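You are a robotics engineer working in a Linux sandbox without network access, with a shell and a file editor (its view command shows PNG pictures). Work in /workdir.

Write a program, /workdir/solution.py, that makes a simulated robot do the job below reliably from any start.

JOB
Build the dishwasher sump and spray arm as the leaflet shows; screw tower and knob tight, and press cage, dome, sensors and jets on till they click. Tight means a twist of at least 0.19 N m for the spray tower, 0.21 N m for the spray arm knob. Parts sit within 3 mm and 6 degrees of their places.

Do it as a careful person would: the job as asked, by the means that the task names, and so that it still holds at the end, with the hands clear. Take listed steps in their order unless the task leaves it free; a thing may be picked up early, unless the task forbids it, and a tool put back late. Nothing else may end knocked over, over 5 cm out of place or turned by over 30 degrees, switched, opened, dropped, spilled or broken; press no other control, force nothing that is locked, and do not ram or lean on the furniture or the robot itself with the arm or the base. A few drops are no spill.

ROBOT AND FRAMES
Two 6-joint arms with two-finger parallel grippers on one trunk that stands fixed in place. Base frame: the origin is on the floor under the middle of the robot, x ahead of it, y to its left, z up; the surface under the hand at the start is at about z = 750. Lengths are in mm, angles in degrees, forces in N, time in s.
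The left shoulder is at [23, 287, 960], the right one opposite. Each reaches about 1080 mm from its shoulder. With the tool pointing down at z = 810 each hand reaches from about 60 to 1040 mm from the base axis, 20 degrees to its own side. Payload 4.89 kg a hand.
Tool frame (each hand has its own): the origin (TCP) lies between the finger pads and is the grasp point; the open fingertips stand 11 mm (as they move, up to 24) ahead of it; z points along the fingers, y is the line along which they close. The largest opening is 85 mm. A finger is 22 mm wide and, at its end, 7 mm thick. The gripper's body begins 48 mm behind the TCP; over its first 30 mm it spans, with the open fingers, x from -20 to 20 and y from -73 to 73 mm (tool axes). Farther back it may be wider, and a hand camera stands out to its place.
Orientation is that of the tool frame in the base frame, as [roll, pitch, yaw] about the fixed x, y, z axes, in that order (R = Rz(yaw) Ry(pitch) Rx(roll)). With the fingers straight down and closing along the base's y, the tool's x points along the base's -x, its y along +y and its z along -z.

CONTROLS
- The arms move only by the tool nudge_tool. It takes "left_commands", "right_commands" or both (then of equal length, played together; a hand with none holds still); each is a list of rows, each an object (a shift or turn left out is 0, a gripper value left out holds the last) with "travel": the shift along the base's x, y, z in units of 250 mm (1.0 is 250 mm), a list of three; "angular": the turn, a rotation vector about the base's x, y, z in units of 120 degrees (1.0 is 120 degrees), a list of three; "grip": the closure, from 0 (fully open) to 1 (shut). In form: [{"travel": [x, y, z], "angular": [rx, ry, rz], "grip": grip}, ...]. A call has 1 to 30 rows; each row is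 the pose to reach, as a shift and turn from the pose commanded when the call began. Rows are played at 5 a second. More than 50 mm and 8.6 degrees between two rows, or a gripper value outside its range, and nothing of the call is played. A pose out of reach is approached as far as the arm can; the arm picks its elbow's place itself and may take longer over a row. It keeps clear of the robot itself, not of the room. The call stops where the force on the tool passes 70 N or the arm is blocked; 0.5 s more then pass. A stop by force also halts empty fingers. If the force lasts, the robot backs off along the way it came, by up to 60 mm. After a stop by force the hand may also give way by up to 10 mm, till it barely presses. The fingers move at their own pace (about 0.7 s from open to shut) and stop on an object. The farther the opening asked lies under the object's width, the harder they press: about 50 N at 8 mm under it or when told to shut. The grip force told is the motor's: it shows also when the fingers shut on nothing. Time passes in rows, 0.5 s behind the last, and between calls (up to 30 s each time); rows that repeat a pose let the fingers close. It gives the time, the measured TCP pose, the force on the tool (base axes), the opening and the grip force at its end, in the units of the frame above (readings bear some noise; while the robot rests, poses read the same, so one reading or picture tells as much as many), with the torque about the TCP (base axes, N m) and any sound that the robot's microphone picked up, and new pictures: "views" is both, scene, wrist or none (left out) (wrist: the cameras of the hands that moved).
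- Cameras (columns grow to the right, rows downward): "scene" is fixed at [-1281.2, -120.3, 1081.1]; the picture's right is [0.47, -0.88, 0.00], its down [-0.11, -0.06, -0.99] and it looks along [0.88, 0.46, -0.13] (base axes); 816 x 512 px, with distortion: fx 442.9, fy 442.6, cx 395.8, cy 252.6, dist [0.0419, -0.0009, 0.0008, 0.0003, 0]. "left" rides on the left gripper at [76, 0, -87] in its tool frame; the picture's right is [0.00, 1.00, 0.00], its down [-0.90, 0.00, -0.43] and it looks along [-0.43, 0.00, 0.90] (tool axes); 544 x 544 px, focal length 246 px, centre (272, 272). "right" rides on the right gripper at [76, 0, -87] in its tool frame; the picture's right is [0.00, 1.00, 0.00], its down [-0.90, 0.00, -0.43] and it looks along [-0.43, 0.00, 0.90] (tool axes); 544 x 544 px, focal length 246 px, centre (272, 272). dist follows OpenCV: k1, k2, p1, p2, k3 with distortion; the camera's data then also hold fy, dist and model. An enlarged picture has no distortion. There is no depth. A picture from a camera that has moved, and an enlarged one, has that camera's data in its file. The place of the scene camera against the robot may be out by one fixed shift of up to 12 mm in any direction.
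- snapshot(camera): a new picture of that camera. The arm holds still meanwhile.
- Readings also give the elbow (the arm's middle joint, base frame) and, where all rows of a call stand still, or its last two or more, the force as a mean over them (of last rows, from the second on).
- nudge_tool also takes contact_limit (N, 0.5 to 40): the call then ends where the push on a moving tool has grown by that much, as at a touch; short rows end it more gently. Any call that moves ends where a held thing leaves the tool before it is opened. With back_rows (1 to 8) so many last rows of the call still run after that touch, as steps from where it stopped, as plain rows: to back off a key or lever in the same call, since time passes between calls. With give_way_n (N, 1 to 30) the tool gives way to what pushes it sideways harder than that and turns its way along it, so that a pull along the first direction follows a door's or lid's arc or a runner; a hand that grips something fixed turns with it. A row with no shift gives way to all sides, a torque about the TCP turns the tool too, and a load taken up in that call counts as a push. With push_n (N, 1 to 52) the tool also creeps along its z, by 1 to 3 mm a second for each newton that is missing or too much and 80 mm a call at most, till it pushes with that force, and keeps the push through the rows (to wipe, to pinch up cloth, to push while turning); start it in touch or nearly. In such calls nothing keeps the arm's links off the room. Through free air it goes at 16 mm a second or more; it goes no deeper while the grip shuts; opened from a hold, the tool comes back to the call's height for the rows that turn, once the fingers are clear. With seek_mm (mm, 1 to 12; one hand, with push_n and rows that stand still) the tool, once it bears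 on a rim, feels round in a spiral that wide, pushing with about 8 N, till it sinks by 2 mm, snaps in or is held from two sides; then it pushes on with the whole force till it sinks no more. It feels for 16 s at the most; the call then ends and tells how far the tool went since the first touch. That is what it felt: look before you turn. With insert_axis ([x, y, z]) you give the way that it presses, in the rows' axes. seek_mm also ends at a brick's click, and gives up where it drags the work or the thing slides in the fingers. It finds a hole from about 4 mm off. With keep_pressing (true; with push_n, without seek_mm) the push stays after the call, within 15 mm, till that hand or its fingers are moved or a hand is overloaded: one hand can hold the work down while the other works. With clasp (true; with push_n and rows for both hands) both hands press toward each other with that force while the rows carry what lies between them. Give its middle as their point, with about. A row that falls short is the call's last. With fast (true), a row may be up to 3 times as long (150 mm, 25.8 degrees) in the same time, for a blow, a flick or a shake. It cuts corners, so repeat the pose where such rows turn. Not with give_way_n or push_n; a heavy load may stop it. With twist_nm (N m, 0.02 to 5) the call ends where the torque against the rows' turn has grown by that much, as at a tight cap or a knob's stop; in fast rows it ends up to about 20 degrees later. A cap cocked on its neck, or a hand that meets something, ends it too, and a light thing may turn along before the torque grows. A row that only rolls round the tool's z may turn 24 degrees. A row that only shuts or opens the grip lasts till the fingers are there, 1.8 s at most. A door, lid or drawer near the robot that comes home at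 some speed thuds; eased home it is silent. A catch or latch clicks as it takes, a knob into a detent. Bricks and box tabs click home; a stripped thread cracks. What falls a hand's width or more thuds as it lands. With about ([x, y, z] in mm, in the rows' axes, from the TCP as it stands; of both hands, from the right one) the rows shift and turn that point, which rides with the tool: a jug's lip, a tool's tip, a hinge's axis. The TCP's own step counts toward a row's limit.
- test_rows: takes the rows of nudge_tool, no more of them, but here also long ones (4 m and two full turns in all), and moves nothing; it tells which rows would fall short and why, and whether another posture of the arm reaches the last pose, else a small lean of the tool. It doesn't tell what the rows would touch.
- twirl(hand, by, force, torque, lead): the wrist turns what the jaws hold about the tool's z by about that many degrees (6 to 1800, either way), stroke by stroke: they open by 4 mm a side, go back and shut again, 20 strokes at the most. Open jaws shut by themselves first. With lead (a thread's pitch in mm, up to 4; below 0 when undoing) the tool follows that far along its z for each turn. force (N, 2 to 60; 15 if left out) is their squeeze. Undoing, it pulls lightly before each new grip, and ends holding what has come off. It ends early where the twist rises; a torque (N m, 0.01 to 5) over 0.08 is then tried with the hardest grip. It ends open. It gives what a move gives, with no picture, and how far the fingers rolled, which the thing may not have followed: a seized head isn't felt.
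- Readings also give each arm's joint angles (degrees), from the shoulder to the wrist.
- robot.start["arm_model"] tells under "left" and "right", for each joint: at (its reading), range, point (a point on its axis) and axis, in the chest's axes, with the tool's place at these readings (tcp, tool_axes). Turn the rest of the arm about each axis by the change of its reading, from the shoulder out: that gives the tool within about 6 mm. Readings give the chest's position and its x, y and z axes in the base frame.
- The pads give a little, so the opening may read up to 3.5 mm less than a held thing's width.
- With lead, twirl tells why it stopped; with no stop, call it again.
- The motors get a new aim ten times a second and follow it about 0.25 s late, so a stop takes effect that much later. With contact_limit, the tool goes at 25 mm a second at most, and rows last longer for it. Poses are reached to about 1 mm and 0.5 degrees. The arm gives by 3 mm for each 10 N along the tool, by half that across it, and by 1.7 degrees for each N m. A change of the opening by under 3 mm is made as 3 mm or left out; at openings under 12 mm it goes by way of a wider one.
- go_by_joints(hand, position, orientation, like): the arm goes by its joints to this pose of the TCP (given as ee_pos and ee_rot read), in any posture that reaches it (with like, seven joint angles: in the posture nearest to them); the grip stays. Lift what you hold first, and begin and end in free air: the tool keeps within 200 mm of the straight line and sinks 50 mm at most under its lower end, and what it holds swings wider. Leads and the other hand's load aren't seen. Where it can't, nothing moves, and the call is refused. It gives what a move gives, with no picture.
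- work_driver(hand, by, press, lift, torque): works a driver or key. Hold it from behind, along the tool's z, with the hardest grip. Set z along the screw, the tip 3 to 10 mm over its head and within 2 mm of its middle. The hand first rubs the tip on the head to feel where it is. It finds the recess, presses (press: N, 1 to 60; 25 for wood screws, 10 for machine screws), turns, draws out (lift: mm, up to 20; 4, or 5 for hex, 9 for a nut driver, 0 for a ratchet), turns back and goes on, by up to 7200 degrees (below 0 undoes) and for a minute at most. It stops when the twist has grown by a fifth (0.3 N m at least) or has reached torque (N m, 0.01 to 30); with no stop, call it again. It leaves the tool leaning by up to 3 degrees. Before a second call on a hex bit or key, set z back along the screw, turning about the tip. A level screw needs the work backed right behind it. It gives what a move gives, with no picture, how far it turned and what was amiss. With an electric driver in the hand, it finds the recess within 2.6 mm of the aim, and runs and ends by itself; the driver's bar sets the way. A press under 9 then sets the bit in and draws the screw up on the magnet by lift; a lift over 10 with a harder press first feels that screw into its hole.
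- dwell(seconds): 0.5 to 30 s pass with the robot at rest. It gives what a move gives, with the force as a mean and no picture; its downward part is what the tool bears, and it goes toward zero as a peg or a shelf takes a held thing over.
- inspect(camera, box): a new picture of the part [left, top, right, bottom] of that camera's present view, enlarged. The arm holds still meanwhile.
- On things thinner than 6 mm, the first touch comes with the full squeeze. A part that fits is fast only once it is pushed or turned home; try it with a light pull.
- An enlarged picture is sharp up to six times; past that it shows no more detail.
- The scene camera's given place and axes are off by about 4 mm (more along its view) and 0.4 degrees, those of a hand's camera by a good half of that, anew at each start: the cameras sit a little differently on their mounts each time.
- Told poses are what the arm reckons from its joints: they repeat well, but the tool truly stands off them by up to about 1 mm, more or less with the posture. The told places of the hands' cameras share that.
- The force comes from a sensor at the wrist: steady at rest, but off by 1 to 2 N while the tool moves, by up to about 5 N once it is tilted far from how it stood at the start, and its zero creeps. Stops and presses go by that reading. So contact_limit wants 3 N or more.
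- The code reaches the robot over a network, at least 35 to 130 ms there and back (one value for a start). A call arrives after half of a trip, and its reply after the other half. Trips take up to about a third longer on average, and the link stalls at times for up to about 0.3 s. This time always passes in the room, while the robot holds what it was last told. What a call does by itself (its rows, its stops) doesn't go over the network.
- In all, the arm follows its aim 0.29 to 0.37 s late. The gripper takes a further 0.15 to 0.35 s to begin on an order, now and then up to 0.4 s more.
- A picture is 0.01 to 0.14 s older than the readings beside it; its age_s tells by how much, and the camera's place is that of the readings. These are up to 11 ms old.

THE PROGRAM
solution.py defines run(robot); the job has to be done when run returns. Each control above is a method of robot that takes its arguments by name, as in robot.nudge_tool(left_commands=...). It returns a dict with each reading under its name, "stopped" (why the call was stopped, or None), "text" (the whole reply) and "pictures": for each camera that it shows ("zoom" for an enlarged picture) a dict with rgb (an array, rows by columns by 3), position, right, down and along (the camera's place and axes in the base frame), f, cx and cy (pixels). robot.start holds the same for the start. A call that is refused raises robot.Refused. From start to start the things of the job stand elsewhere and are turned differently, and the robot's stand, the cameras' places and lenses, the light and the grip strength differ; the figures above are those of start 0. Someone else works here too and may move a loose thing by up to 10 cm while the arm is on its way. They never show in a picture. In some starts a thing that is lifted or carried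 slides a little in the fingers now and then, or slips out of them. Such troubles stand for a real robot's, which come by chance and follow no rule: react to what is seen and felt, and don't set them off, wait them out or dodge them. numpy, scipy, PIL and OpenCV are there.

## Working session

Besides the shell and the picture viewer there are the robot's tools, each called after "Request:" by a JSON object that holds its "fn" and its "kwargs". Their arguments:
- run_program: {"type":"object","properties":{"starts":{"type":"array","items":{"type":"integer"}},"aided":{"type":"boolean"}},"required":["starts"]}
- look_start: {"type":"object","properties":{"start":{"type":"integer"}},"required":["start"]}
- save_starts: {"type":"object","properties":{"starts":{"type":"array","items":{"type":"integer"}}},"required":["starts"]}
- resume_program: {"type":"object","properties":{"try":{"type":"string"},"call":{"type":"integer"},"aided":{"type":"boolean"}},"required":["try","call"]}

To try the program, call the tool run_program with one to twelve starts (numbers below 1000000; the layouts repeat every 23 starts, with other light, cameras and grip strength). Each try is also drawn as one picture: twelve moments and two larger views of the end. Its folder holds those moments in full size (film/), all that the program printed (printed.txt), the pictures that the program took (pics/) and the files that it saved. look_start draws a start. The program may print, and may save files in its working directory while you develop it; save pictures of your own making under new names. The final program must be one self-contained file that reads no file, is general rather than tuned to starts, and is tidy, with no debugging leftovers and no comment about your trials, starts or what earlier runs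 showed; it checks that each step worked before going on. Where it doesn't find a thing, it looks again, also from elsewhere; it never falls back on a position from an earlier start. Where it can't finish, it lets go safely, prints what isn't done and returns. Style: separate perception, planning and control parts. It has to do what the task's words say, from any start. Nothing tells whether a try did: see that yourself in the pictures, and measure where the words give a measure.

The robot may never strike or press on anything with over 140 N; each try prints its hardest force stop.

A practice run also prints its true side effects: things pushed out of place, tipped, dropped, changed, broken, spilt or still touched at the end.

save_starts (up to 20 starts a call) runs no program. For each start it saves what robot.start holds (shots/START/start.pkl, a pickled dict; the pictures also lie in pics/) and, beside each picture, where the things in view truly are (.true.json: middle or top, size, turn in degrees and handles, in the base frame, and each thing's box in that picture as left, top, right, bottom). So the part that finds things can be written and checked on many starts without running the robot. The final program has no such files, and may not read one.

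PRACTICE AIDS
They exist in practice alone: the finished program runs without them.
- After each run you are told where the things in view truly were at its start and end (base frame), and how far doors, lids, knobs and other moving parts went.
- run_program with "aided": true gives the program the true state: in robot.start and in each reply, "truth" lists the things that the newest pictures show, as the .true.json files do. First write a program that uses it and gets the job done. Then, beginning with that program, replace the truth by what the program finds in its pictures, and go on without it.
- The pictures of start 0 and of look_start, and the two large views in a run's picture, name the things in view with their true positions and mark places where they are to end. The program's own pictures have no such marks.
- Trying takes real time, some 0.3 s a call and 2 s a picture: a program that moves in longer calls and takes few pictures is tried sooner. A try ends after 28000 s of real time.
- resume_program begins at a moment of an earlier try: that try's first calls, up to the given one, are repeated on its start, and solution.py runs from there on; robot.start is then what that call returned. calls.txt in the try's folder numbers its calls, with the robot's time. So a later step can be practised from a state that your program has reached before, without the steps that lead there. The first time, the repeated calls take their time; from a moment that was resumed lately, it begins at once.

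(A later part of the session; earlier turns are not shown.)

```bash
cd /workdir; for s in 121; do echo "=== $s"; grep found runs/036_start$s/notes.txt | head -19 | cut -c1-120;  awk '/== heat/{f=1} f' runs/036_start$s/notes.txt | cut -c1-160 | head -70; done; echo ==== 131; awk '/== screen/{f=1} f' runs/036_start131/notes.txt | cut -c1-170 | head -70
```

```text
=== 121
  [25 p9] found spray arm 0.56 [743.1  11.7 761. ] 0.00
  [31 p11] found float 0.88 [948.7 369.8 768.5] 0.00
  [31 p11] found ball 0.92 [867.  458.8 767.8] 0.00
  [31 p11] found dome 0.87 [711.9 335.5 776. ] 0.00
  [31 p11] found cage 0.91 [777.9 424.6 771. ] 0.00
  [31 p11] found turbidity sensor 0.65 [470.7  66.9 774. ] 0.00
  [31 p11] found screen 0.73 [870.1 296.1 765.5] 0.00
  [31 p11] found diverter disc 0.66 [360.3 -46.6 769. ] 0.00
  [31 p11] found tower 0.55 [574.2 -20.2 798. ] 0.00
  [31 p11] found fine filter 0.51 [504.3 -69.3 775.5] 0.00
  [31 p11] found coarse filter 0.71 [ 444.3 -148.2  783. ] 0.00
  [31 p11] found bearing ring 0.92 [430.5  18.4 762.5] 0.00
  [31 p11] found knob 0.84 [433.6 -47.2 766.5] 0.00
  [31 p11] found orange jet 0.78 [914.5 395.9 766. ] 0.00
  [31 p11] found orange jet 0.74 [759.1 286.6 766. ] 0.00
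  [31 p11] found blue jet 0.80 [727.8 381.4 766. ] 0.00
  [31 p11] found blue jet 0.79 [802.5 361.  766. ] 0.00
  [31 p11] found heat sensor 0.27 [368.9  19.  767.5] 90.80
== heat sensor call 158 t 297.8 cpu 62
  [165 p42] examined 0.58 [369.1  18.5 766.6] 90.27 (0.58 0.08 0.08 0.10 0.58 0.57 0.04)
  [165 p42] grip heat sensor 23.71 (30 24.73 0.00 [16.7 -0.  22.6])
  [169 p43] home in 0.64 [-0.3  0.1  0. ] -0.12
  [172 p44] home in 0.58 [0.4 0.1 0. ] -0.38
  [173 p44] gripped 18.00 18 [-0.2 -0.5  0.4]
  [174 p45] in hand 0.55 0.21 [ 0.4  0.1 -0.4] [-0.   0.6  0.6]
  [178 p46] in hand 0.48 0.03 [ 0.2  0.1 -0.1] [-0.   0.5  0.6]
  [188 p49] examined 0.53 [505.9   8.5 766.5] 91.00 (0.48 0.09 0.01 0.00 0.50 0.49 0.53)
  [188 p49] grip heat sensor 12.77 (30 -77.32 30.00 [-12.1  -0.   31.1])
  [190 p50] home in 0.52 [ 0.1 -1.2  0. ] 0.19
  [197 p51] home in 0.46 [ 0.1 -0.2  0. ] 0.02
  [198 p51] gripped 17.70 18 [-0.9 -0.   2. ]
  [199 p52] in hand 0.43 0.19 [ 0.6 -0.  -0.2] [0.  1.  0.1]
  [203 p53] in hand 0.50 0.13 [ 1.1  0.  -0.5] [0.1 1.8 0.2]
  [209 p54] grip heat sensor 0.28 (30 -47.18 0.00 [ 0.   0.  35.1])
  [211 p55] home in 0.53 [-0.2 -0.1  0. ] -0.13
  [214 p56] home in 0.46 [-0.1  0.4  0. ] 0.14
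  [215 p56] gripped 18.00 18 [-0.2 -0.6  0.1]
  [216 p57] in hand 0.48 0.08 [-0.5  0.   0.7] [ 0.   0.  -0.2]
  [219 p58] housing 0.75 [ 0.4 -0.2  0. ] -137.18
  [221 p59] in hand 0.44 0.07 [-0.4  0.   0.8] [ 0.1  0.4 -0.5]
  [221 p59] housing 0.00 [0.  0.2 0. ] -137.09
  [223 p60] housing 0.83 [-0.4  0.3  0. ] -137.21
  [225 p61] in hand 0.44 0.05 [-0.4  0.   0.7] [ 0.1  0.3 -0.4]
  [225 p61] housing 0.00 [ 0.2 -0.3  0. ] -137.16
  [227 p62] housing 0.83 [-0.1 -0.4  0. ] -137.28
  [229 p63] in hand 0.43 0.05 [-0.4  0.   0.7] [ 0.1  0.4 -0. ]
  [229 p63] housing 0.00 [0.5 0.3 0. ] -137.11
  [231 p64] housing 0.83 [-0.  0.  0.] -137.27
  [233 p65] in hand 0.45 0.04 [-0.4  0.   0.7] [ 0.1  0.3 -0.2]
  [233 p65] housing 0.00 [0.5 0.1 0. ] -136.98
  [235 p66] housing 0.83 [0.4 0.3 0. ] -137.28
heat sensor: it does not stay in line with its place; looking again
  [238 p67] housing 0.74 [ 0.2 -0.3  0. ] -137.13
  [240 p68] in hand 0.42 0.04 [-0.5  0.   0.8] [ 0.1  0.3 -0.2]
  [240 p68] housing 0.00 [0.1 0.1 0. ] -137.10
  [242 p69] housing 0.83 [-0.1  0.1  0. ] -137.31
  [244 p70] in hand 0.44 0.04 [-0.3  0.   0.6] [ 0.1  0.3 -0. ]
  [244 p70] housing 0.00 [0.1 0.1 0. ] -137.02
  [246 p71] housing 0.83 [-0.2  0.3  0. ] -137.34
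  [248 p72] in hand 0.43 0.05 [-0.4  0.   0.8] [ 0.1  0.4 -0.4]
  [248 p72] housing 0.00 [ 0.4 -0.2  0. ] -137.11
  [250 p73] housing 0.83 [-0.  -0.2  0. ] -137.36
  [252 p74] in hand 0.45 0.05 [-0.4  0.   0.6] [ 0.   0.3 -0.1]
  [252 p74] housing 0.00 [ 0.2 -0.2  0. ] -137.10
  [254 p75] housing 0.83 [-0.3 -0.2  0. ] -137.25
heat sensor: it does not stay in line with its place; looking again
  [257 p76] housing 0.74 [ 0.7 -0.   0. ] -137.14
  [259 p77] in hand 0.44 0.05 [-0.4  0.   0.7] [ 0.1  0.3 -0.2]
  [259 p77] housing 0.00 [-0.2  0.1  0. ] -137.04
  [261 p78] housing 0.83 [-0.4  0.1  0. ] -137.28
  [263 p79] in hand 0.43 0.06 [-0.5  0.   0.8] [0.  0.3 0.1]
  [263 p79] housing 0.00 [ 0.3 -0.1  0. ] -137.07
  [265 p80] housing 0.82 [ 0.2 -0.1  0. ] -137.32
  [267 p81] in hand 0.45 0.06 [-0.5  0.   0.8] [ 0.1  0.3 -0.5]
  [267 p81] housing 0.00 [0.2 0.1 0. ] -137.13
  [269 p82] housing 0.83 [-0.1 -0.2  0. ] -137.27
  [271 p83] in hand 0.43 0.06 [-0.6  0.   0.9] [ 0.1  0.4 -0.1]
  [271 p83] housing 0.00 [0.1 0.3 0. ] -137.08
  [273 p84] housing 0.83 [-0.3  0.1  0. ] -137.24
heat sensor: it does not stay in line with its place; looking again
  [276 p85] housing 0.75 [ 0.4 -0.   0. ] -137.10
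  [278 p86] in hand 0.44 0.09 [-0.5  0.   0.8] [0.  0.2 0.1]
  [278 p86] housing 0.00 [0.1 0.3 0. ] -137.04
  [280 p87] housing 0.83 [-0.1 -0.1  0. ] -137.26
  [282 p88] in hand 0.43 0.08 [-0.6  0.   0.9] [ 0.1  0.3 -0. ]
  [282 p88] housing 0.00 [0.3 0.2 0. ] -137.17
  [284 p89] housing 0.83 [0.  0.2 0. ] -137.36
  [286 p90] in hand 0.44 0.09 [-0.6  0.   0.8] [ 0.1  0.2 -0.4]
==== 131
== screen call 255 t 473.7 cpu 76
  [259 p65] grip screen 0.69 (52 44.97 0.00 [ 2.   0.  25.4])
  [263 p66] home in 0.80 [0.3 0.3 0. ] 0.07
  [266 p67] home in 0.77 [-0.  -0.1  0. ] -0.02
  [267 p67] gripped 40.00 40 [-0.2 -0.6  0.5]
  [268 p68] in hand 0.86 0.59 [-0.  -0.2 -1. ] [-0.1 -0.   0.2]
  [270 p68] >> stopped in row 15 (left hand): the held thing left the tool; the commanded pose is now the measured one
screen: it slipped out of the fingers; looking again
  [287 p74] found spray arm 0.58 [725.4   2.1 760.4] 0.00
  [289 p75] found fine filter 0.56 [529.6 130.6 801.9] 0.00
  [294 p76] found knob 0.43 [865.3 141.1 757.9] 0.00
  [296 p77] found orange jet 0.72 [690.8 223.6 765.4] 0.00
  [296 p77] found blue jet 0.78 [714.7 275.8 765.4] 0.00
  [299 p78] found tower 0.61 [497.7 -86.4 797.4] 0.00
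  [301 p79] found diverter disc 0.61 [310.6 -70.9 768.4] 0.00
  [301 p79] found bearing ring 0.79 [416.2 -53.2 761.9] 0.00
  [305 p80] gone knob
  [305 p80] found orange jet 0.79 [881.4 294.5 765.4] 0.00
  [305 p80] found knob 0.59 [834.5 153.7 766.8] 108.78
  [310 p82] found coarse filter 0.71 [ 377.7 -214.   782.4] 0.00
  [325 p88] found screen 0.48 [ 636.2 -114.4  756.9] 0.00
  [327 p89] gone screen
screen: it is not where it was; looking again
  [339 p94] found blue jet 0.79 [812.7 328.9 765.4] 0.00
  [342 p95] found tower 0.62 [497.8 -86.2 797.4] 0.00
  [342 p95] found fine filter 0.53 [ 438.4 -142.4  774.9] 0.00
  [344 p96] found spray arm 0.58 [725.6   2.2 760.4] 0.00
  [346 p97] found coarse filter 0.69 [ 377.8 -214.1  782.4] 0.00
  [350 p98] found knob 0.45 [864.8 143.  757.9] 0.00
  [354 p99] found diverter disc 0.60 [310.9 -70.6 768.4] 0.00
  [354 p99] found bearing ring 0.78 [416.4 -53.1 761.9] 0.00
  [361 p102] found orange jet 0.73 [690.6 224.  765.4] 0.00
  [361 p102] found blue jet 0.78 [714.7 276.3 765.4] 0.00
  [363 p103] gone knob
  [363 p103] found orange jet 0.79 [881.5 294.8 765.4] 0.00
  [363 p103] found knob 0.61 [821.4 142.5 766.8] 108.85
  [365 p104] found blue jet 0.77 [812.4 328.6 765.4] 0.00
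  [368 p105] found screen 0.47 [ 637.2 -113.7  756.9] 0.00
  [370 p106] gone screen
screen: it is not where it was; looking again
  [385 p112] found tower 0.62 [497.6 -85.8 797.4] 0.00
  [385 p112] found fine filter 0.53 [ 438.2 -142.   774.9] 0.00
  [387 p113] found spray arm 0.58 [725.8   2.2 760.4] 0.00
  [389 p114] found coarse filter 0.68 [ 377.6 -214.1  782.4] 0.00
  [393 p115] found knob 0.43 [864.8 142.9 757.9] 0.00
  [397 p116] found diverter disc 0.63 [310.7 -70.7 768.4] 0.00
  [397 p116] found bearing ring 0.79 [416.2 -53.1 761.9] 0.00
  [404 p119] found orange jet 0.75 [690.8 223.8 765.4] 0.00
  [404 p119] found blue jet 0.80 [714.8 276.2 765.4] 0.00
  [406 p120] gone knob
  [406 p120] found orange jet 0.79 [881.8 294.7 765.4] 0.00
  [406 p120] found knob 0.61 [833.7 153.  766.8] 109.04
  [411 p122] found screen 0.49 [ 639.3 -111.1  756.9] 0.00
  [413 p123] gone screen
screen: it is not where it was; looking again
  [425 p128] gone knob
  [425 p128] found blue jet 0.78 [812.6 328.8 765.4] 0.00
  [425 p128] found knob 0.62 [645.8 193.6 766.8] 112.73
  [428 p129] found tower 0.64 [497.8 -86.2 797.4] 0.00
  [428 p129] found fine filter 0.54 [ 438.5 -142.4  774.9] 0.00
  [430 p130] found spray arm 0.57 [725.5   2.2 760.4] 0.00
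  [432 p131] found coarse filter 0.71 [ 377.7 -214.   782.4] 0.00
  [436 p132] found knob 0.43 [864.9 142.9 757.9] 0.00
  [440 p133] found diverter disc 0.59 [310.6 -70.8 768.4] 0.00
  [440 p133] found bearing ring 0.77 [416.1 -53.2 761.9] 0.00
  [447 p136] found orange jet 0.73 [690.7 223.8 765.4] 0.00
  [447 p136] found blue jet 0.79 [714.7 276.2 765.4] 0.00
  [449 p137] gone knob
  [449 p137] found orange jet 0.78 [881.6 294.7 765.4] 0.00
  [449 p137] found knob 0.59 [821.6 142.5 766.8] 108.84
```

```bash
cd /workdir; cat src/c_perception.py
```

```text
from b_models import *  # DEV
# ======================================================================================
# Perception
# ======================================================================================


class Camera:
    """A hand's camera. Its mount (pose in the tool frame) is refined from pictures."""

    def __init__(self, picture, tool):
        told = np.eye(4)
        told[:3] = np.column_stack([picture[key] for key in ("right", "down", "along", "position")])
        told[:3, :3] = Rotation.from_matrix(told[:3, :3]).as_matrix()
        self.mount = inverse(tool) @ told
        self.focal = picture["f"]
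        self.size = picture["rgb"].shape[0]
        self.grey = np.full(3, 0.55)


class View:
    """A picture of a hand's camera, with the pose and the opening of the hand at that moment."""

    def __init__(self, picture, camera, tool, opening):
        self.camera, self.tool, self.opening = camera, tool, opening
        self.rgb = picture["rgb"]
        self.focal, self.centre = picture["f"], np.array([picture["cx"], picture["cy"]]) - 0.5
        blur = max(0.8, 0.25 * self.focal / camera.focal)
        self.smooth = cv2.GaussianBlur(self.rgb.astype(np.float32) / 255, (0, 0), blur)
        self.lab = cv2.cvtColor(self.smooth, cv2.COLOR_RGB2Lab) * np.float32([1, 1.3, 1.3])
        self.clear = np.ones(self.rgb.shape[:2], np.uint8)
        for corners in corners_of(hand_boxes(opening)[:7]):
            outline = cv2.convexHull(self.project(carry(tool, corners)).round().astype(np.int32))
            cv2.fillConvexPoly(self.clear, outline, 0)
        margin = 2 * round(3 * self.focal / camera.focal) + 1
        self.clear = cv2.erode(self.clear, np.ones((margin, margin), np.uint8), borderValue=0)
        self.maps = {}

    @property
    def pose(self):
        return self.tool @ self.camera.mount

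    @property
    def eye(self):
        return origin(self.pose)

    def depth(self, points):
        return (points - self.eye) @ self.pose[:3, 2]

    def project(self, points):
        pose = self.pose
        local = (np.reshape(points, (-1, 3)) - pose[:3, 3]) @ pose[:3, :3]
        pixels = self.centre + self.focal * local[:, :2] / np.maximum(local[:, 2:], 1)
        return pixels.reshape(*np.shape(points)[:-1], 2)

    def rays(self, pixels):
        slopes = (np.asarray(pixels, float) - self.centre) / self.focal
        return np.concatenate([slopes, np.ones_like(slopes[..., :1])], axis=-1) @ self.pose[:3, :3].T

    def on_level(self, pixels, height):
        """Where the rays through pixels meet a level plane."""
        rays = self.rays(pixels)
        return self.eye + rays * (height - self.eye[2]) / np.minimum(rays[..., 2:], -1e-3)

    def shows(self, points, screens=()):
        """Which points are in the picture, and behind neither the hand nor one of the given bodies."""
        pixels = self.project(points)
        shown = ((pixels > 0) & (pixels < len(self.rgb) - 1)).all(axis=-1)
        shown[shown] = self.clear[tuple(pixels[shown].round().astype(int).T[::-1])] > 0
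        for body in screens:
            shown[shown] = ~body.hides(points[shown], self.eye)
        return shown

    def edge_map(self, blur):
        """Per pixel: the edge's strength times cosine and sine of twice its angle, and whether it is in clear view."""
        blur = 2 ** (round(2 * math.log2(max(blur, 0.7))) / 2)
        if blur not in self.maps:
            lab = cv2.GaussianBlur(self.lab, (0, 0), blur)
            dx, dy = (cv2.Sobel(lab, cv2.CV_32F, *order) * math.hypot(blur, 0.8) / 8 for order in ((1, 0), (0, 1)))
            xx, yy, xy = (dx * dx).sum(axis=2), (dy * dy).sum(axis=2), (dx * dy).sum(axis=2)
            scale = self.clear / (xx + yy + 2.0)
            self.maps[blur] = np.dstack([(xx - yy) * scale, 2 * xy * scale, self.clear]).astype(np.float32)
        return self.maps[blur]

    def likeness(self, colour):
        """Per pixel, from 0 to 1: how well it suits a colour of the palette, and better than wood does."""
        if colour not in self.maps:
            logs = np.log(self.smooth / np.float32(self.camera.grey) + 0.06)
            red, blue, light = logs[..., 0] - logs[..., 1], logs[..., 2] - logs[..., 1], logs.mean(axis=2)
            own, wood = (
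                np.exp(-0.5 * (((red - r) ** 2 + (blue - b) ** 2) / spread ** 2
                               + (light - np.clip(light, dark, bright)) ** 2 / 0.2 ** 2))
                for r, b, spread, dark, bright in (PALETTE[colour], PALETTE["wood"]))
            self.maps[colour] = own / (own + (colour != "wood") * wood + 0.05)
        return self.maps[colour]


def sample(image, pixels):
    """The image's values at any array of pixel positions."""
    count = pixels.size // 2
    flat = np.zeros((count // 1024 + 1, 1024, 2), np.float32)
    flat.reshape(-1, 2)[:count] = pixels.reshape(-1, 2)
    values = cv2.remap(image, flat, None, cv2.INTER_LINEAR, borderMode=cv2.BORDER_REPLICATE)
    return values.reshape(-1, *image.shape[2:])[:count].reshape(pixels.shape[:-1] + image.shape[2:])


def visible_edges(body, view, others):
    """The body's edges that the view shows, in the body's frame."""
    points, tangents = body.shape.edges(carry(inverse(body.pose), view.eye))
    shown = view.shows(carry(body.pose, points), {body, *others})
    return points[shown], tangents[shown]


def match_edges(view, points, tangents, reach):
    """Seeks an edge of the picture within `reach` mm across each model edge.

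    Gives the directions of search (base frame), how far along them the edge lies, and its contrast.
    """
    across = unit(np.cross(tangents, points - view.eye))
    pixel = float(np.median(view.depth(points))) / view.focal
    step = max(0.5 * pixel, reach / 24)
    count = math.ceil(max(reach, 1.5 * pixel) / step) + 2
    offsets = np.arange(-count, count + 1) * step
    start = view.project(points)
    pace = view.project(points + across) - start
    profile = sample(view.lab, start[:, None] + offsets[None, :, None] * pace[:, None])
    contrast = np.linalg.norm(profile[:, 2:] - profile[:, :-2], axis=-1) * max(pixel, 0.2, step) / step
    before, middle, after = contrast[:, :-2], contrast[:, 1:-1], contrast[:, 2:]
    nearness = np.exp(-(offsets[2:-2] / offsets[-3]) ** 2)
    merit = np.where((middle >= before) & (middle >= after), np.sqrt(middle) * nearness, 0)
    best = np.arange(len(points)), merit.argmax(axis=1)
    bend = np.minimum(before[best] - 2 * middle[best] + after[best], -1e-6)
    distance = offsets[2:-2][best[1]] + step * np.clip(0.5 * (before[best] - after[best]) / bend, -0.5, 0.5)
    return across, distance, np.where(merit[best] > 0, middle[best], 0)


def align(body, views, freedom, reaches, others=(), axes=np.eye(3), riders=(), camera=None):
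    """Moves the body, with those that ride on it, till their edges lie on those of the pictures.

    `freedom` tells how far the pose may be off, along and about `axes` (0 holds it);
    `reaches` are the shrinking widths of the search. A given camera's mount is fitted too.
    """
    group = [body, *riders]
    spread = np.hstack([freedom, (3, 3, 3, 0.4, 0.4, 0.4) if camera else np.zeros(6)])
    moved = np.zeros(12)
    for round_, reach in enumerate(reaches):
        if round_ % 3 == 0:
            edges = [(view, member, *visible_edges(member, view, [*group, *others]))
                     for view in views for member in group]
        slopes, gaps, weights = [np.zeros((0, 12))], [np.zeros(0)], [np.zeros(0)]
        for view, member, points, tangents in edges:
            if len(points) < 5:
                continue
            points = carry(member.pose, points)
            across, distance, contrast = match_edges(view, points, tangents @ member.pose[:3, :3].T, reach)
            mount = view.tool[:3, :3]
            slopes.append(np.hstack([
                across @ axes, np.radians(np.cross(points - body.middle, across)) @ axes,
                -across @ mount, -np.radians(np.cross(points - view.eye, across)) @ mount]))
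            gaps.append(distance)
            weights.append(np.clip(contrast / 6 - 0.15, 0, 1))
        slopes, gaps, weights = np.vstack(slopes) * spread, np.hstack(gaps), np.hstack(weights)
        step = np.zeros(12)
        for _ in range(4):
            trust = weights / (1 + ((gaps - slopes @ step) / max(0.15, reach / 4)) ** 2) / max(0.5, reach) ** 2
            step = np.linalg.solve(slopes.T @ (slopes * trust[:, None]) + np.eye(12),
                                   slopes.T @ (trust * gaps) - moved)
        moved += step
        step *= spread
        motion = shift(axes @ step[:3]) @ turn(axes @ step[3:6], body.middle)
        for member in group:
            member.pose = motion @ member.pose
        if camera:
            camera.mount = shift(step[6:9]) @ turn(step[9:], origin(camera.mount)) @ camera.mount


def grid(reach, step):
    """Level offsets that fill a disc."""
    line_ = np.arange(-(reach // step), reach // step + 1) * step
    offsets = np.array([(x, y, 0.0) for x in line_ for y in line_])
    return offsets[np.linalg.norm(offsets, axis=1) <= reach]


def thinned(count, *arrays):
    keep = np.linspace(0, len(arrays[0]) - 1, min(count, len(arrays[0]))).astype(int)
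    return [array[keep] for array in arrays]


def edge_support(view, points, tangents, offsets, tolerance):
    """For each offset of some model edges: the mean support by the picture's edges, and the share in view."""
    moved = offsets[:, None] + points
    start = view.project(moved)
    dx, dy = np.moveaxis(unit(view.project(moved + tangents) - start), -1, 0)
    blur = tolerance * view.focal / max(float(np.median(view.depth(moved))), 60)
    cosine, sine, clear = np.moveaxis(sample(view.edge_map(blur), start), -1, 0)
    share = clear.mean(axis=1)
    return (cosine * (dy * dy - dx * dx) - 2 * sine * dx * dy).mean(axis=1) / np.maximum(share, 0.6), share


def peaks(scores, places, count, distance):
    """Indices of the best scores whose places lie apart."""
    found, free = [], np.ones(len(scores), bool)
    while free.any() and len(found) < count:
        found.append(int(np.where(free, scores, -np.inf).argmax()))
        free &= np.linalg.norm(places - places[found[-1]], axis=1) > distance
    return found


def find_housing(view, table):
    """The housing in a view, and how well it fits: first its rim, then the turn that suits its ports."""
    centre = view.eye * (1, 1, 0) + Z * table
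    offsets = grid(600, 6)
    rim, _ = edge_support(view, *circle(centre + Z * 43, 107, 12), offsets, 2.5)
    found = []
    for index in peaks(rim, offsets, 3, 60):
        body = Body(HOUSING, shift(centre + offsets[index]))
        points, tangents = thinned(400, *HOUSING.edges(carry(inverse(body.pose), view.eye)))
        tops = points[:, 2] > 42
        nearby = grid(6, 3)
        trials = [(pose, edge_support(view, carry(pose, points[tops]), tangents[tops] @ pose[:3, :3].T, nearby, 1.5)[0])
                  for pose in (body.pose @ turn(Z * yaw) for yaw in range(0, 360, 4))]
        pose, support = max(trials, key=lambda trial: trial[1].max())
        body.pose = shift(nearby[support.argmax()]) @ pose
        align(body, [view], (10, 10, 5, 0, 0, 5), (4, 3, 3, 2, 2, 1.5))
        points, tangents = visible_edges(body, view, ())
        if len(points) > 100:
            support, _ = edge_support(view, carry(body.pose, points), tangents @ body.pose[:3, :3].T, np.zeros((1, 3)), 0.7)
            found.append((support[0], body))
    return max(found, key=lambda pair: pair[0], default=(0, None))


def visible_faces(body, view, others):
    """Points of the body's surface that face the camera, and their colours."""
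    points, normals, colours = thinned(600, body.shape.points, body.shape.normals, body.shape.colours)
    points = carry(body.pose, points)
    shown = (normals @ body.pose[:3, :3].T * unit(view.eye - points)).sum(axis=1) > 0.35
    shown[shown] = view.shows(points[shown], {body, *others})
    return points[shown], colours[shown]


def colour_support(view, points, colours, offsets):
    """For each offset of some coloured points: how well the picture's colours suit them."""
    pixels = view.project(offsets[:, None] + points)
    return sum(sample(view.likeness(colour), pixels[:, colours == colour]).sum(axis=1)
               for colour in set(colours)) / len(points)


def supports(body, view, others, offsets, tolerance, within=math.inf, count=400):
    """For each offset of a body: the support by the view's edges and by its colours, from 0 to 1.

    Only what lies `within` that distance of the body's axis counts.
    """
    edges, tangents = visible_edges(body, view, others)
    near = np.hypot(*edges[:, :2].T) < within
    edges, tangents = thinned(count, edges[near], tangents[near])
    faces, colours = visible_faces(body, view, others)
    near = np.hypot(*carry(inverse(body.pose), faces)[:, :2].T) < within
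    faces, colours = thinned(count // 2, faces[near], colours[near])
    if len(edges) < 20 or len(faces) < 8:
        return np.zeros((2, len(offsets)))
    return np.array([edge_support(view, carry(body.pose, edges), tangents @ body.pose[:3, :3].T, offsets, tolerance)[0],
                     colour_support(view, faces, colours, offsets)])


def match(body, view, others=(), tolerance=0.4):
    """How well a view shows a body at its pose, from 0 to 1."""
    return float(np.prod(supports(body, view, others, np.zeros((1, 3)), tolerance)))


def presence(body, view, others=()):
    """Like `match`, for a part that is known to be there: where its edges fit well, glare may spoil its colour."""
    edges, colours = supports(body, view, others, np.zeros((1, 3)), 0.4)[:, 0]
    return float(edges * max(colours, min(0.6, 4 * (edges - 0.45))))


def evidence(body, view, others, tolerance):
    """The support by a view's edges summed over a body's edges, so that hiding some of them gains nothing."""
    edges, tangents = visible_edges(body, view, others)
    if len(edges) < 20:
        return 0
    support, _ = edge_support(view, carry(body.pose, edges), tangents @ body.pose[:3, :3].T, np.zeros((1, 3)), tolerance)
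    return len(edges) * (support[0] - 0.2)


def rest_poses(shape, tilts):
    """Poses of a shape on a level top, with its middle over the origin, for given tilts."""
    poses = []
    for angle in tilts:
        pose = turn(Y * angle) @ shift(-shape.middle)
        pose = shift(-Z * carry(pose, shape.points)[:, 2].min()) @ pose
        yaws = range(0, 360, 12) if shape.wide or angle % 180 else (0,)
        poses += [turn(Z * yaw) @ pose for yaw in yaws]
    return poses


def orient(body, views, period, others=()):
    """Turns a body about its own axis to where it suits the views best."""
    step = min(8, 200 / body.shape.radius)
    tolerance = step * body.shape.radius / 130 if body.shape.wide else 0.4
    poses = [body.pose @ turn(Z * angle) for angle in np.arange(-period / 2, period / 2, step)]
    score = match if body.shape.wide else evidence
    body.pose = max(poses, key=lambda pose: sum(score(Body(body.shape, pose), view, others, tolerance) for view in views))


def spot(kind, view, places, tilts, others=(), tries=3):
    """Seeks parts of a kind at some places of support. Gives pairs (score, body), the best first."""
    shape = kind.shape
    blur = 0.4 * min(shape.radius, 30) * view.focal / float(np.median(view.depth(places)))
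    small = cv2.resize(view.likeness(shape.colour) * view.clear, None, fx=0.25, fy=0.25, interpolation=cv2.INTER_AREA)
    middles = places + Z * min(shape.height / 2, shape.radius)
    tint = sample(cv2.GaussianBlur(small, (0, 0), blur / 4), (view.project(middles) - 1.5) / 4)
    places = places[(tint > (0.4 if shape.wide else 0.12)) & view.shows(middles)]
    tiles = np.unique(places[:, :2] // 120, axis=0, return_inverse=True)[1].ravel()
    trials = []
    for tile, pose in itertools.product(np.unique(tiles), rest_poses(shape, tilts)):
        inside = places[tiles == tile]
        centre = inside[np.linalg.norm(inside - inside.mean(axis=0), axis=1).argmin()]
        edges, colours = supports(Body(shape, shift(centre) @ pose), view, (), inside - centre,
                                  2 if shape.wide else 1, 60, 100)
        scores = colours * (edges + 0.5)
        trials += [(scores[index], shift(inside[index]) @ pose) for index in peaks(scores, inside, tries, 12)]
    if not trials:
        return []
    scores, poses = map(np.array, zip(*trials))
    marks = np.array([[0, 0, 0, 1], [0, 0, shape.height, 1], [30 * shape.wide, 0, 0, 1]]).T
    found = []
    for index in peaks(scores, (poses @ marks).reshape(len(poses), -1), tries, 10):
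        body = Body(shape, poses[index])
        slant = 8 if 1 < tilt(body.pose) < 179 else 0
        if shape.wide:
            orient(body, [view], 24, others)
        align(body, [view], (3, 3, 0, slant, slant, 5), (4, 3, 2, 1.5) if shape.wide else (2, 1.5), others)
        if kind.period and not shape.wide:
            orient(body, [view], kind.period, others)
        align(body, [view], (3, 3, 0, slant, slant, 5), (1.5, 1, 1, 0.7), others)
        found.append((match(body, view, others), body))
    return sorted(found, key=lambda pair: -pair[0])


def overlap(first, second, view):
    """Whether one of two bodies covers much of the other in a view."""
    return any(front.hides(thinned(100, back.points)[0], view.eye).mean() > 0.4
               for front, back in ((first, second), (second, first)))


def find_tray(view, centre, yaw):
    """The tray near a place on the table, from its colour and then its edges; None if there is none."""
    places = centre + grid(230, 3) + Z * TRAY_FLOOR
    wooden = (sample(view.likeness("wood"), view.project(places)) > 0.6) & view.shows(places)
    if wooden.sum() < 2500:
        return None
    body = Body(TRAY, shift(*np.median(places[wooden], axis=0)[:2], centre[2]))
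    rim = stacked([solid.edges(None, 8) for solid in TRAY.solids[1:]])
    points, tangents = (column[rim[0][:, 2] == TRAY_RIM] for column in rim)
    nearby = grid(36, 2.5)
    trials = [(pose, edge_support(view, carry(pose, points), tangents @ pose[:3, :3].T, nearby, 2)[0])
              for pose in (body.pose @ turn(Z * (yaw + angle)) for angle in range(-30, 31, 2))]
    pose, support = max(trials, key=lambda trial: trial[1].max())
    body.pose = shift(nearby[support.argmax()]) @ pose
    align(body, [view], (3, 3, 0, 0, 0, 2), (3, 2, 1.5, 1.5, 1, 1))
    return body if match(body, view, tolerance=1) > 0.4 else None


def find_table_edge(view, frame):
    """The table's left edge as a pose whose y runs along it: the line where the bright top ends."""
    along = np.arange(BENCH_FRONT + 40, BENCH_BACK, 3)[:, None] * Y
    offsets = np.arange(-BENCH_WIDTH - 60, -BENCH_WIDTH + 90, 0.5)[:, None, None] * X
    trials = []
    for angle in np.arange(-12, 12.1, 0.5):
        pose = frame @ turn(Z * angle)
        inner, outer = (view.project(carry(pose, along + offsets + side * X)) for side in (1.5, -1.5))
        drop = np.clip(sample(view.lab[..., 0], inner) - sample(view.lab[..., 0], outer), -8, 8)
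        plain = sample(view.likeness("white") * view.clear, inner) * (1 - sample(view.likeness("wood"), outer))
        scores = (drop * plain).mean(axis=1)
        trials.append((scores.max(), pose @ shift(offsets[scores.argmax(), 0])))
    score, pose = max(trials, key=lambda trial: trial[0])
    return pose if score > 2 else None


def calibrate(housing, views):
    """Fits the housing's pose and the camera's mount and white balance to views from several sides."""
    camera, fits = views[0].camera, []
    pose, mount = housing.pose, camera.mount
    for offset in (np.zeros(3), *3 * ring(4)):
        housing.pose, camera.mount = pose, shift(offset) @ mount
        align(housing, views, (10, 10, 0, 0, 0, 5), (8, 6, 5, 4, 3, 3), camera=camera)
        align(housing, views, (3, 3, 3, 0, 0, 2), (3, 2, 2, 1.5, 1, 1, 0.7, 0.5, 0.5), camera=camera)
        camera.grey = np.median(np.vstack([sample(view.smooth, view.project(visible_faces(housing, view, ())[0]))
                                           for view in views]), axis=0)
        fits.append((min(match(housing, view) for view in views), housing.pose, camera.mount, camera.grey))
        if fits[-1][0] > 0.66:
            break
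    score, housing.pose, camera.mount, camera.grey = max(fits, key=lambda fit: fit[0])
    return score


def follow(kind, body, view, others, play=2.5):
    """Fits a part at rest to a new view, and tells how well it shows there."""
    fallen = tilt(body.pose) > 1
    align(body, [view], (play, play, 0, 0, 0, 3 * (fallen or kind.period > 0)), (play, 1.5, 1, 1, 0.7, 0.5), others)
    return presence(body, view, others)


def pin_down(kind, body, views, others):
    """Fits a part in any attitude to two views. Its distance from the first is sought with the second."""
    offsets = np.arange(-45, 45, 1.0)[:, None] * unit(body.middle - views[0].eye)
    edges, colours = supports(body, views[1], (), offsets, 1)
    body.pose = shift(offsets[(colours * (edges + 0.5)).argmax()]) @ body.pose
    align(body, views, (3, 3, 3, 8, 8, 8), (3, 3, 2, 2, 1.5, 1), others)
    if kind.period and not kind.shape.wide:
        orient(body, views, kind.period, others)
    align(body, views, (2, 2, 2, 4, 4, 4), (1, 1, 0.7, 0.5), others)
    return min(presence(body, view, others) for view in views)


def fit_in_hand(kind, view, guess):
    """The pose of a held part in the tool frame, which may have slid between the pads, and its score."""
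    axes, pivot = view.tool[:3, :3], carry(view.tool @ guess, kind.shape.middle)
    offsets = grid(12, 1.5)[:, (0, 2, 1)] @ axes.T
    trials = []
    for angle in range(-24, 25, 6):
        pose = turn(axes[:, 1] * angle, pivot) @ view.tool @ guess
        edges, colours = supports(Body(kind.shape, pose), view, (), offsets, 0.8, 80, 150)
        scores = colours * (edges + 0.5) - 0.004 * np.linalg.norm(offsets, axis=1) - 0.002 * abs(angle)
        trials.append((scores.max(), shift(offsets[scores.argmax()]) @ pose))
    fits = []
    for pose, bonus in ((view.tool @ guess, 0.05), (max(trials, key=lambda trial: trial[0])[1], 0)):
        body = Body(kind.shape, pose)
        align(body, [view], (2, 0.5, 2, 0.5, 4, 5 * bool(kind.period)), (2, 1.5, 1, 1, 0.7, 0.5, 0.4), axes=axes)
        fits.append((presence(body, view) + bonus, inverse(view.tool) @ body.pose))
    return max(fits, key=lambda fit: fit[0])


def seen_apart(shape, view, first, second):
    """How far a shape at two poses seems to be apart, across the line of sight."""
    points = thinned(100, shape.points[np.hypot(*shape.points[:, :2].T) < 80])[0]
    pixels = view.project(carry(first, points)) - view.project(carry(second, points))
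    return float(np.linalg.norm(pixels, axis=1).mean() * view.depth(carry(first, shape.middle)) / view.focal)
```

```bash
cd /workdir; export OMP_NUM_THREADS=1 OPENBLAS_NUM_THREADS=1; python3 show.py 036_start131 68:71 -r
```

```text
(no output)
```

View /workdir/tmp/o.png

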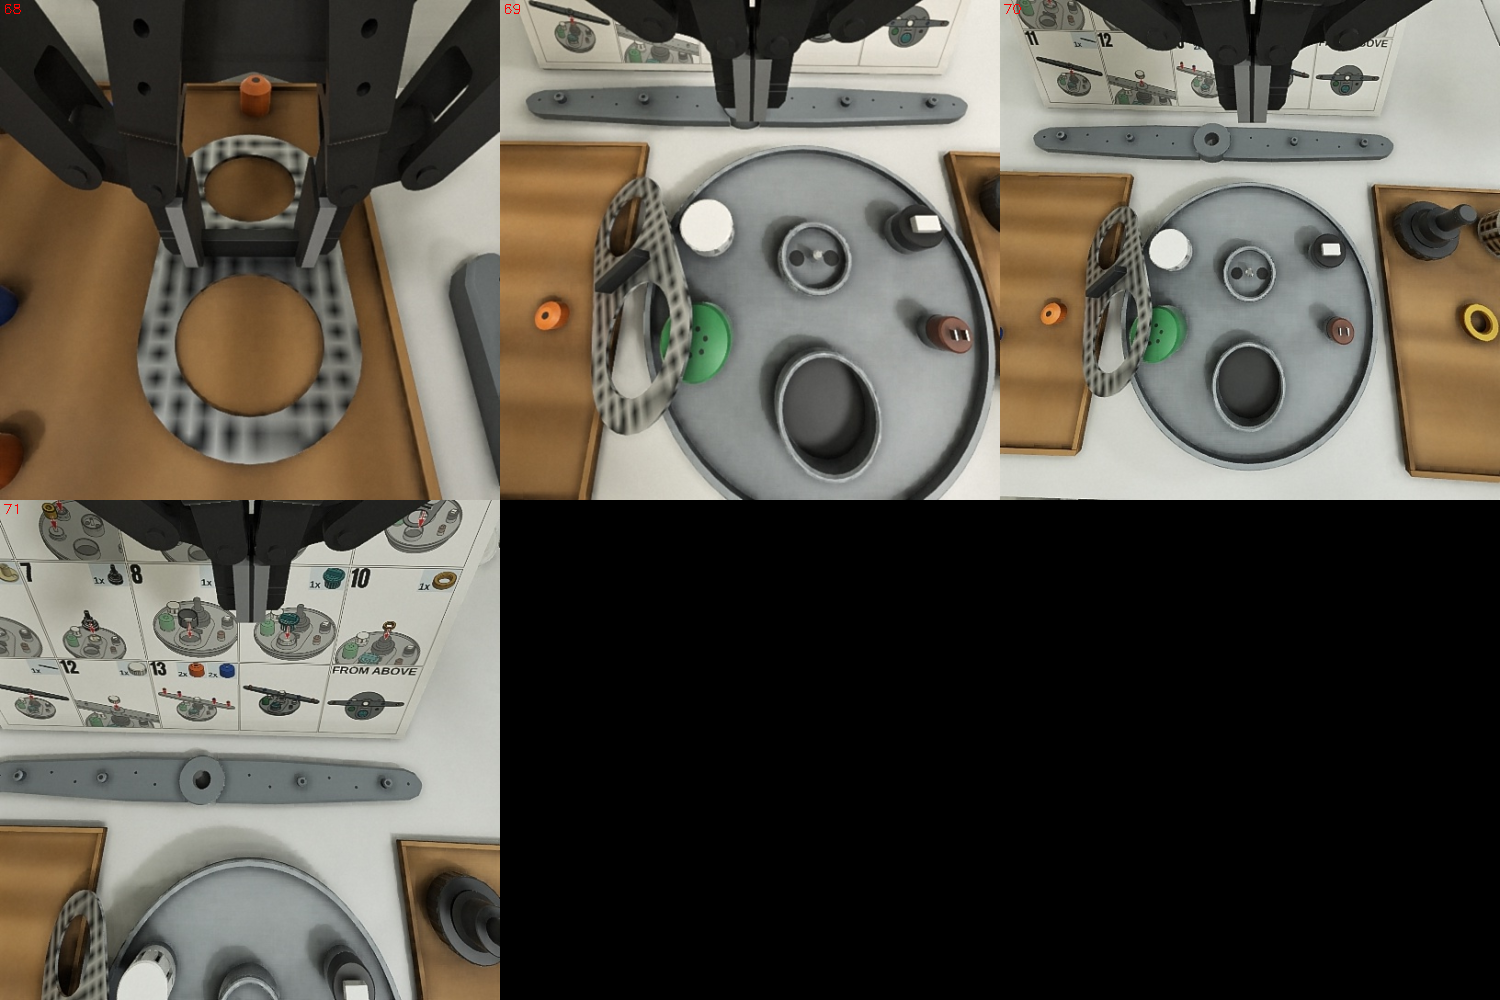

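```bash
cd /workdir; grep -H "left the tool\|slipped" runs/0*/notes.txt runs/0*/printed.txt 2>/dev/null | cut -c1-170 | sort -u | head -40; for f in runs/03[0-6]*/notes.txt; do echo "$f $(grep -c gripped $f) $(grep 'in hand' $f | awk '$6>1.0' | wc -l)"; done
```

```text
runs/020_start2/printed.txt:  [415 p86] >> stopped in row 5 (right hand): the held thing left the tool; the commanded pose is now the measured one
runs/024_start2/printed.txt:  [422 p30] >> stopped in row 5 (right hand): the held thing left the tool; the commanded pose is now the measured one
runs/030_start106/notes.txt:  [159 p46] >> stopped in row 12 (right hand): the held thing left the tool; the commanded pose is now the measured one
runs/030_start106/notes.txt:  [160 p46] >> stopped in row 3 (right hand): the held thing left the tool; the commanded pose is now the measured one
runs/030_start106/notes.txt:  [269 p74] >> stopped in row 12 (right hand): the held thing left the tool; the commanded pose is now the measured one
runs/030_start106/notes.txt:  [338 p93] >> stopped in row 5 (left hand): the held thing left the tool; the commanded pose is now the measured one
runs/030_start106/notes.txt:  [591 p144] >> stopped in row 5 (right hand): the held thing left the tool; the commanded pose is now the measured one
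runs/030_start106/notes.txt:heat sensor: it slipped out of the fingers; looking again
runs/030_start106/notes.txt:screen: it slipped out of the fingers; looking again
runs/030_start106/notes.txt:turbidity sensor: it slipped out of the fingers; looking again
runs/030_start111/notes.txt:  [463 p105] >> stopped in row 5 (right hand): the held thing left the tool; the commanded pose is now the measured one
runs/030_start95/notes.txt:  [488 p120] >> stopped in row 4 (right hand): the held thing left the tool; the commanded pose is now the measured one
runs/030_start95/notes.txt:  [496 p121] >> stopped in row 5 (right hand): the held thing left the tool; the commanded pose is now the measured one
runs/030_start97/notes.txt:  [455 p96] >> stopped in row 5 (right hand): the held thing left the tool; the commanded pose is now the measured one
runs/034_start100/notes.txt:  [511 p117] >> stopped in row 4 (right hand): the held thing left the tool; the commanded pose is now the measured one
runs/034_start102/notes.txt:  [437 p100] >> stopped in row 4 (right hand): the held thing left the tool; the commanded pose is now the measured one
runs/034_start110/notes.txt:  [430 p96] >> stopped in row 4 (right hand): the held thing left the tool; the commanded pose is now the measured one
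runs/034_start96/notes.txt:  [222 p58] >> stopped in row 7 (right hand): the held thing left the tool; the commanded pose is now the measured one
runs/034_start96/notes.txt:  [520 p116] >> stopped in row 4 (right hand): the held thing left the tool; the commanded pose is now the measured one
runs/034_start96/notes.txt:heat sensor: it slipped out of the fingers; looking again
runs/036_start124/notes.txt:  [405 p87] >> stopped in row 4 (right hand): the held thing left the tool; the commanded pose is now the measured one
runs/036_start124/notes.txt:  [463 p99] >> stopped in row 5 (right hand): the held thing left the tool; the commanded pose is now the measured one
runs/036_start124/notes.txt:bearing ring: it slipped out of the fingers; looking again
runs/036_start126/notes.txt:  [252 p67] >> stopped in row 9 (right hand): the held thing left the tool; the commanded pose is now the measured one
runs/036_start126/notes.txt:heat sensor: it slipped out of the fingers; looking again
runs/036_start131/notes.txt:  [270 p68] >> stopped in row 15 (left hand): the held thing left the tool; the commanded pose is now the measured one
runs/036_start131/notes.txt:screen: it slipped out of the fingers; looking again
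runs/036_start137/notes.txt:  [230 p59] >> stopped in row 6 (right hand): the held thing left the tool; the commanded pose is now the measured one
runs/036_start137/notes.txt:  [454 p96] >> stopped in row 4 (right hand): the held thing left the tool; the commanded pose is now the measured one
runs/036_start137/notes.txt:  [547 p119] >> stopped in row 11 (left hand): the held thing left the tool; the commanded pose is now the measured one
runs/036_start137/notes.txt:making room for the blue jet: it slipped out of the fingers; looking again
runs/036_start137/notes.txt:turbidity sensor: it slipped out of the fingers; looking again
runs/030_start103/notes.txt 44 0
runs/030_start104/notes.txt 20 0
runs/030_start106/notes.txt 29 2
runs/030_start111/notes.txt 22 1
runs/030_start95/notes.txt 13 0
runs/030_start97/notes.txt 21 0
runs/031_start2/notes.txt 0 0
runs/032_start2/notes.txt 0 0
runs/033_start111/notes.txt 6 2
runs/034_start100/notes.txt 24 0
runs/034_start102/notes.txt 16 1
runs/034_start103/notes.txt 17 1
runs/034_start109/notes.txt 0 0
runs/034_start110/notes.txt 21 0
runs/034_start112/notes.txt 21 0
runs/034_start113/notes.txt 22 1
runs/034_start92/notes.txt 0 0
runs/034_start93/notes.txt 20 0
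runs/034_start96/notes.txt 23 0
runs/035_start102/notes.txt 4 1
runs/036_start115/notes.txt 5 0
runs/036_start117/notes.txt 19 0
runs/036_start118/notes.txt 41 1
runs/036_start121/notes.txt 7 0
runs/036_start122/notes.txt 5 0
runs/036_start124/notes.txt 19 1
runs/036_start126/notes.txt 22 2
runs/036_start128/notes.txt 20 0
runs/036_start130/notes.txt 20 1
runs/036_start131/notes.txt 8 1
runs/036_start132/notes.txt 1 0
runs/036_start137/notes.txt 22 1
```

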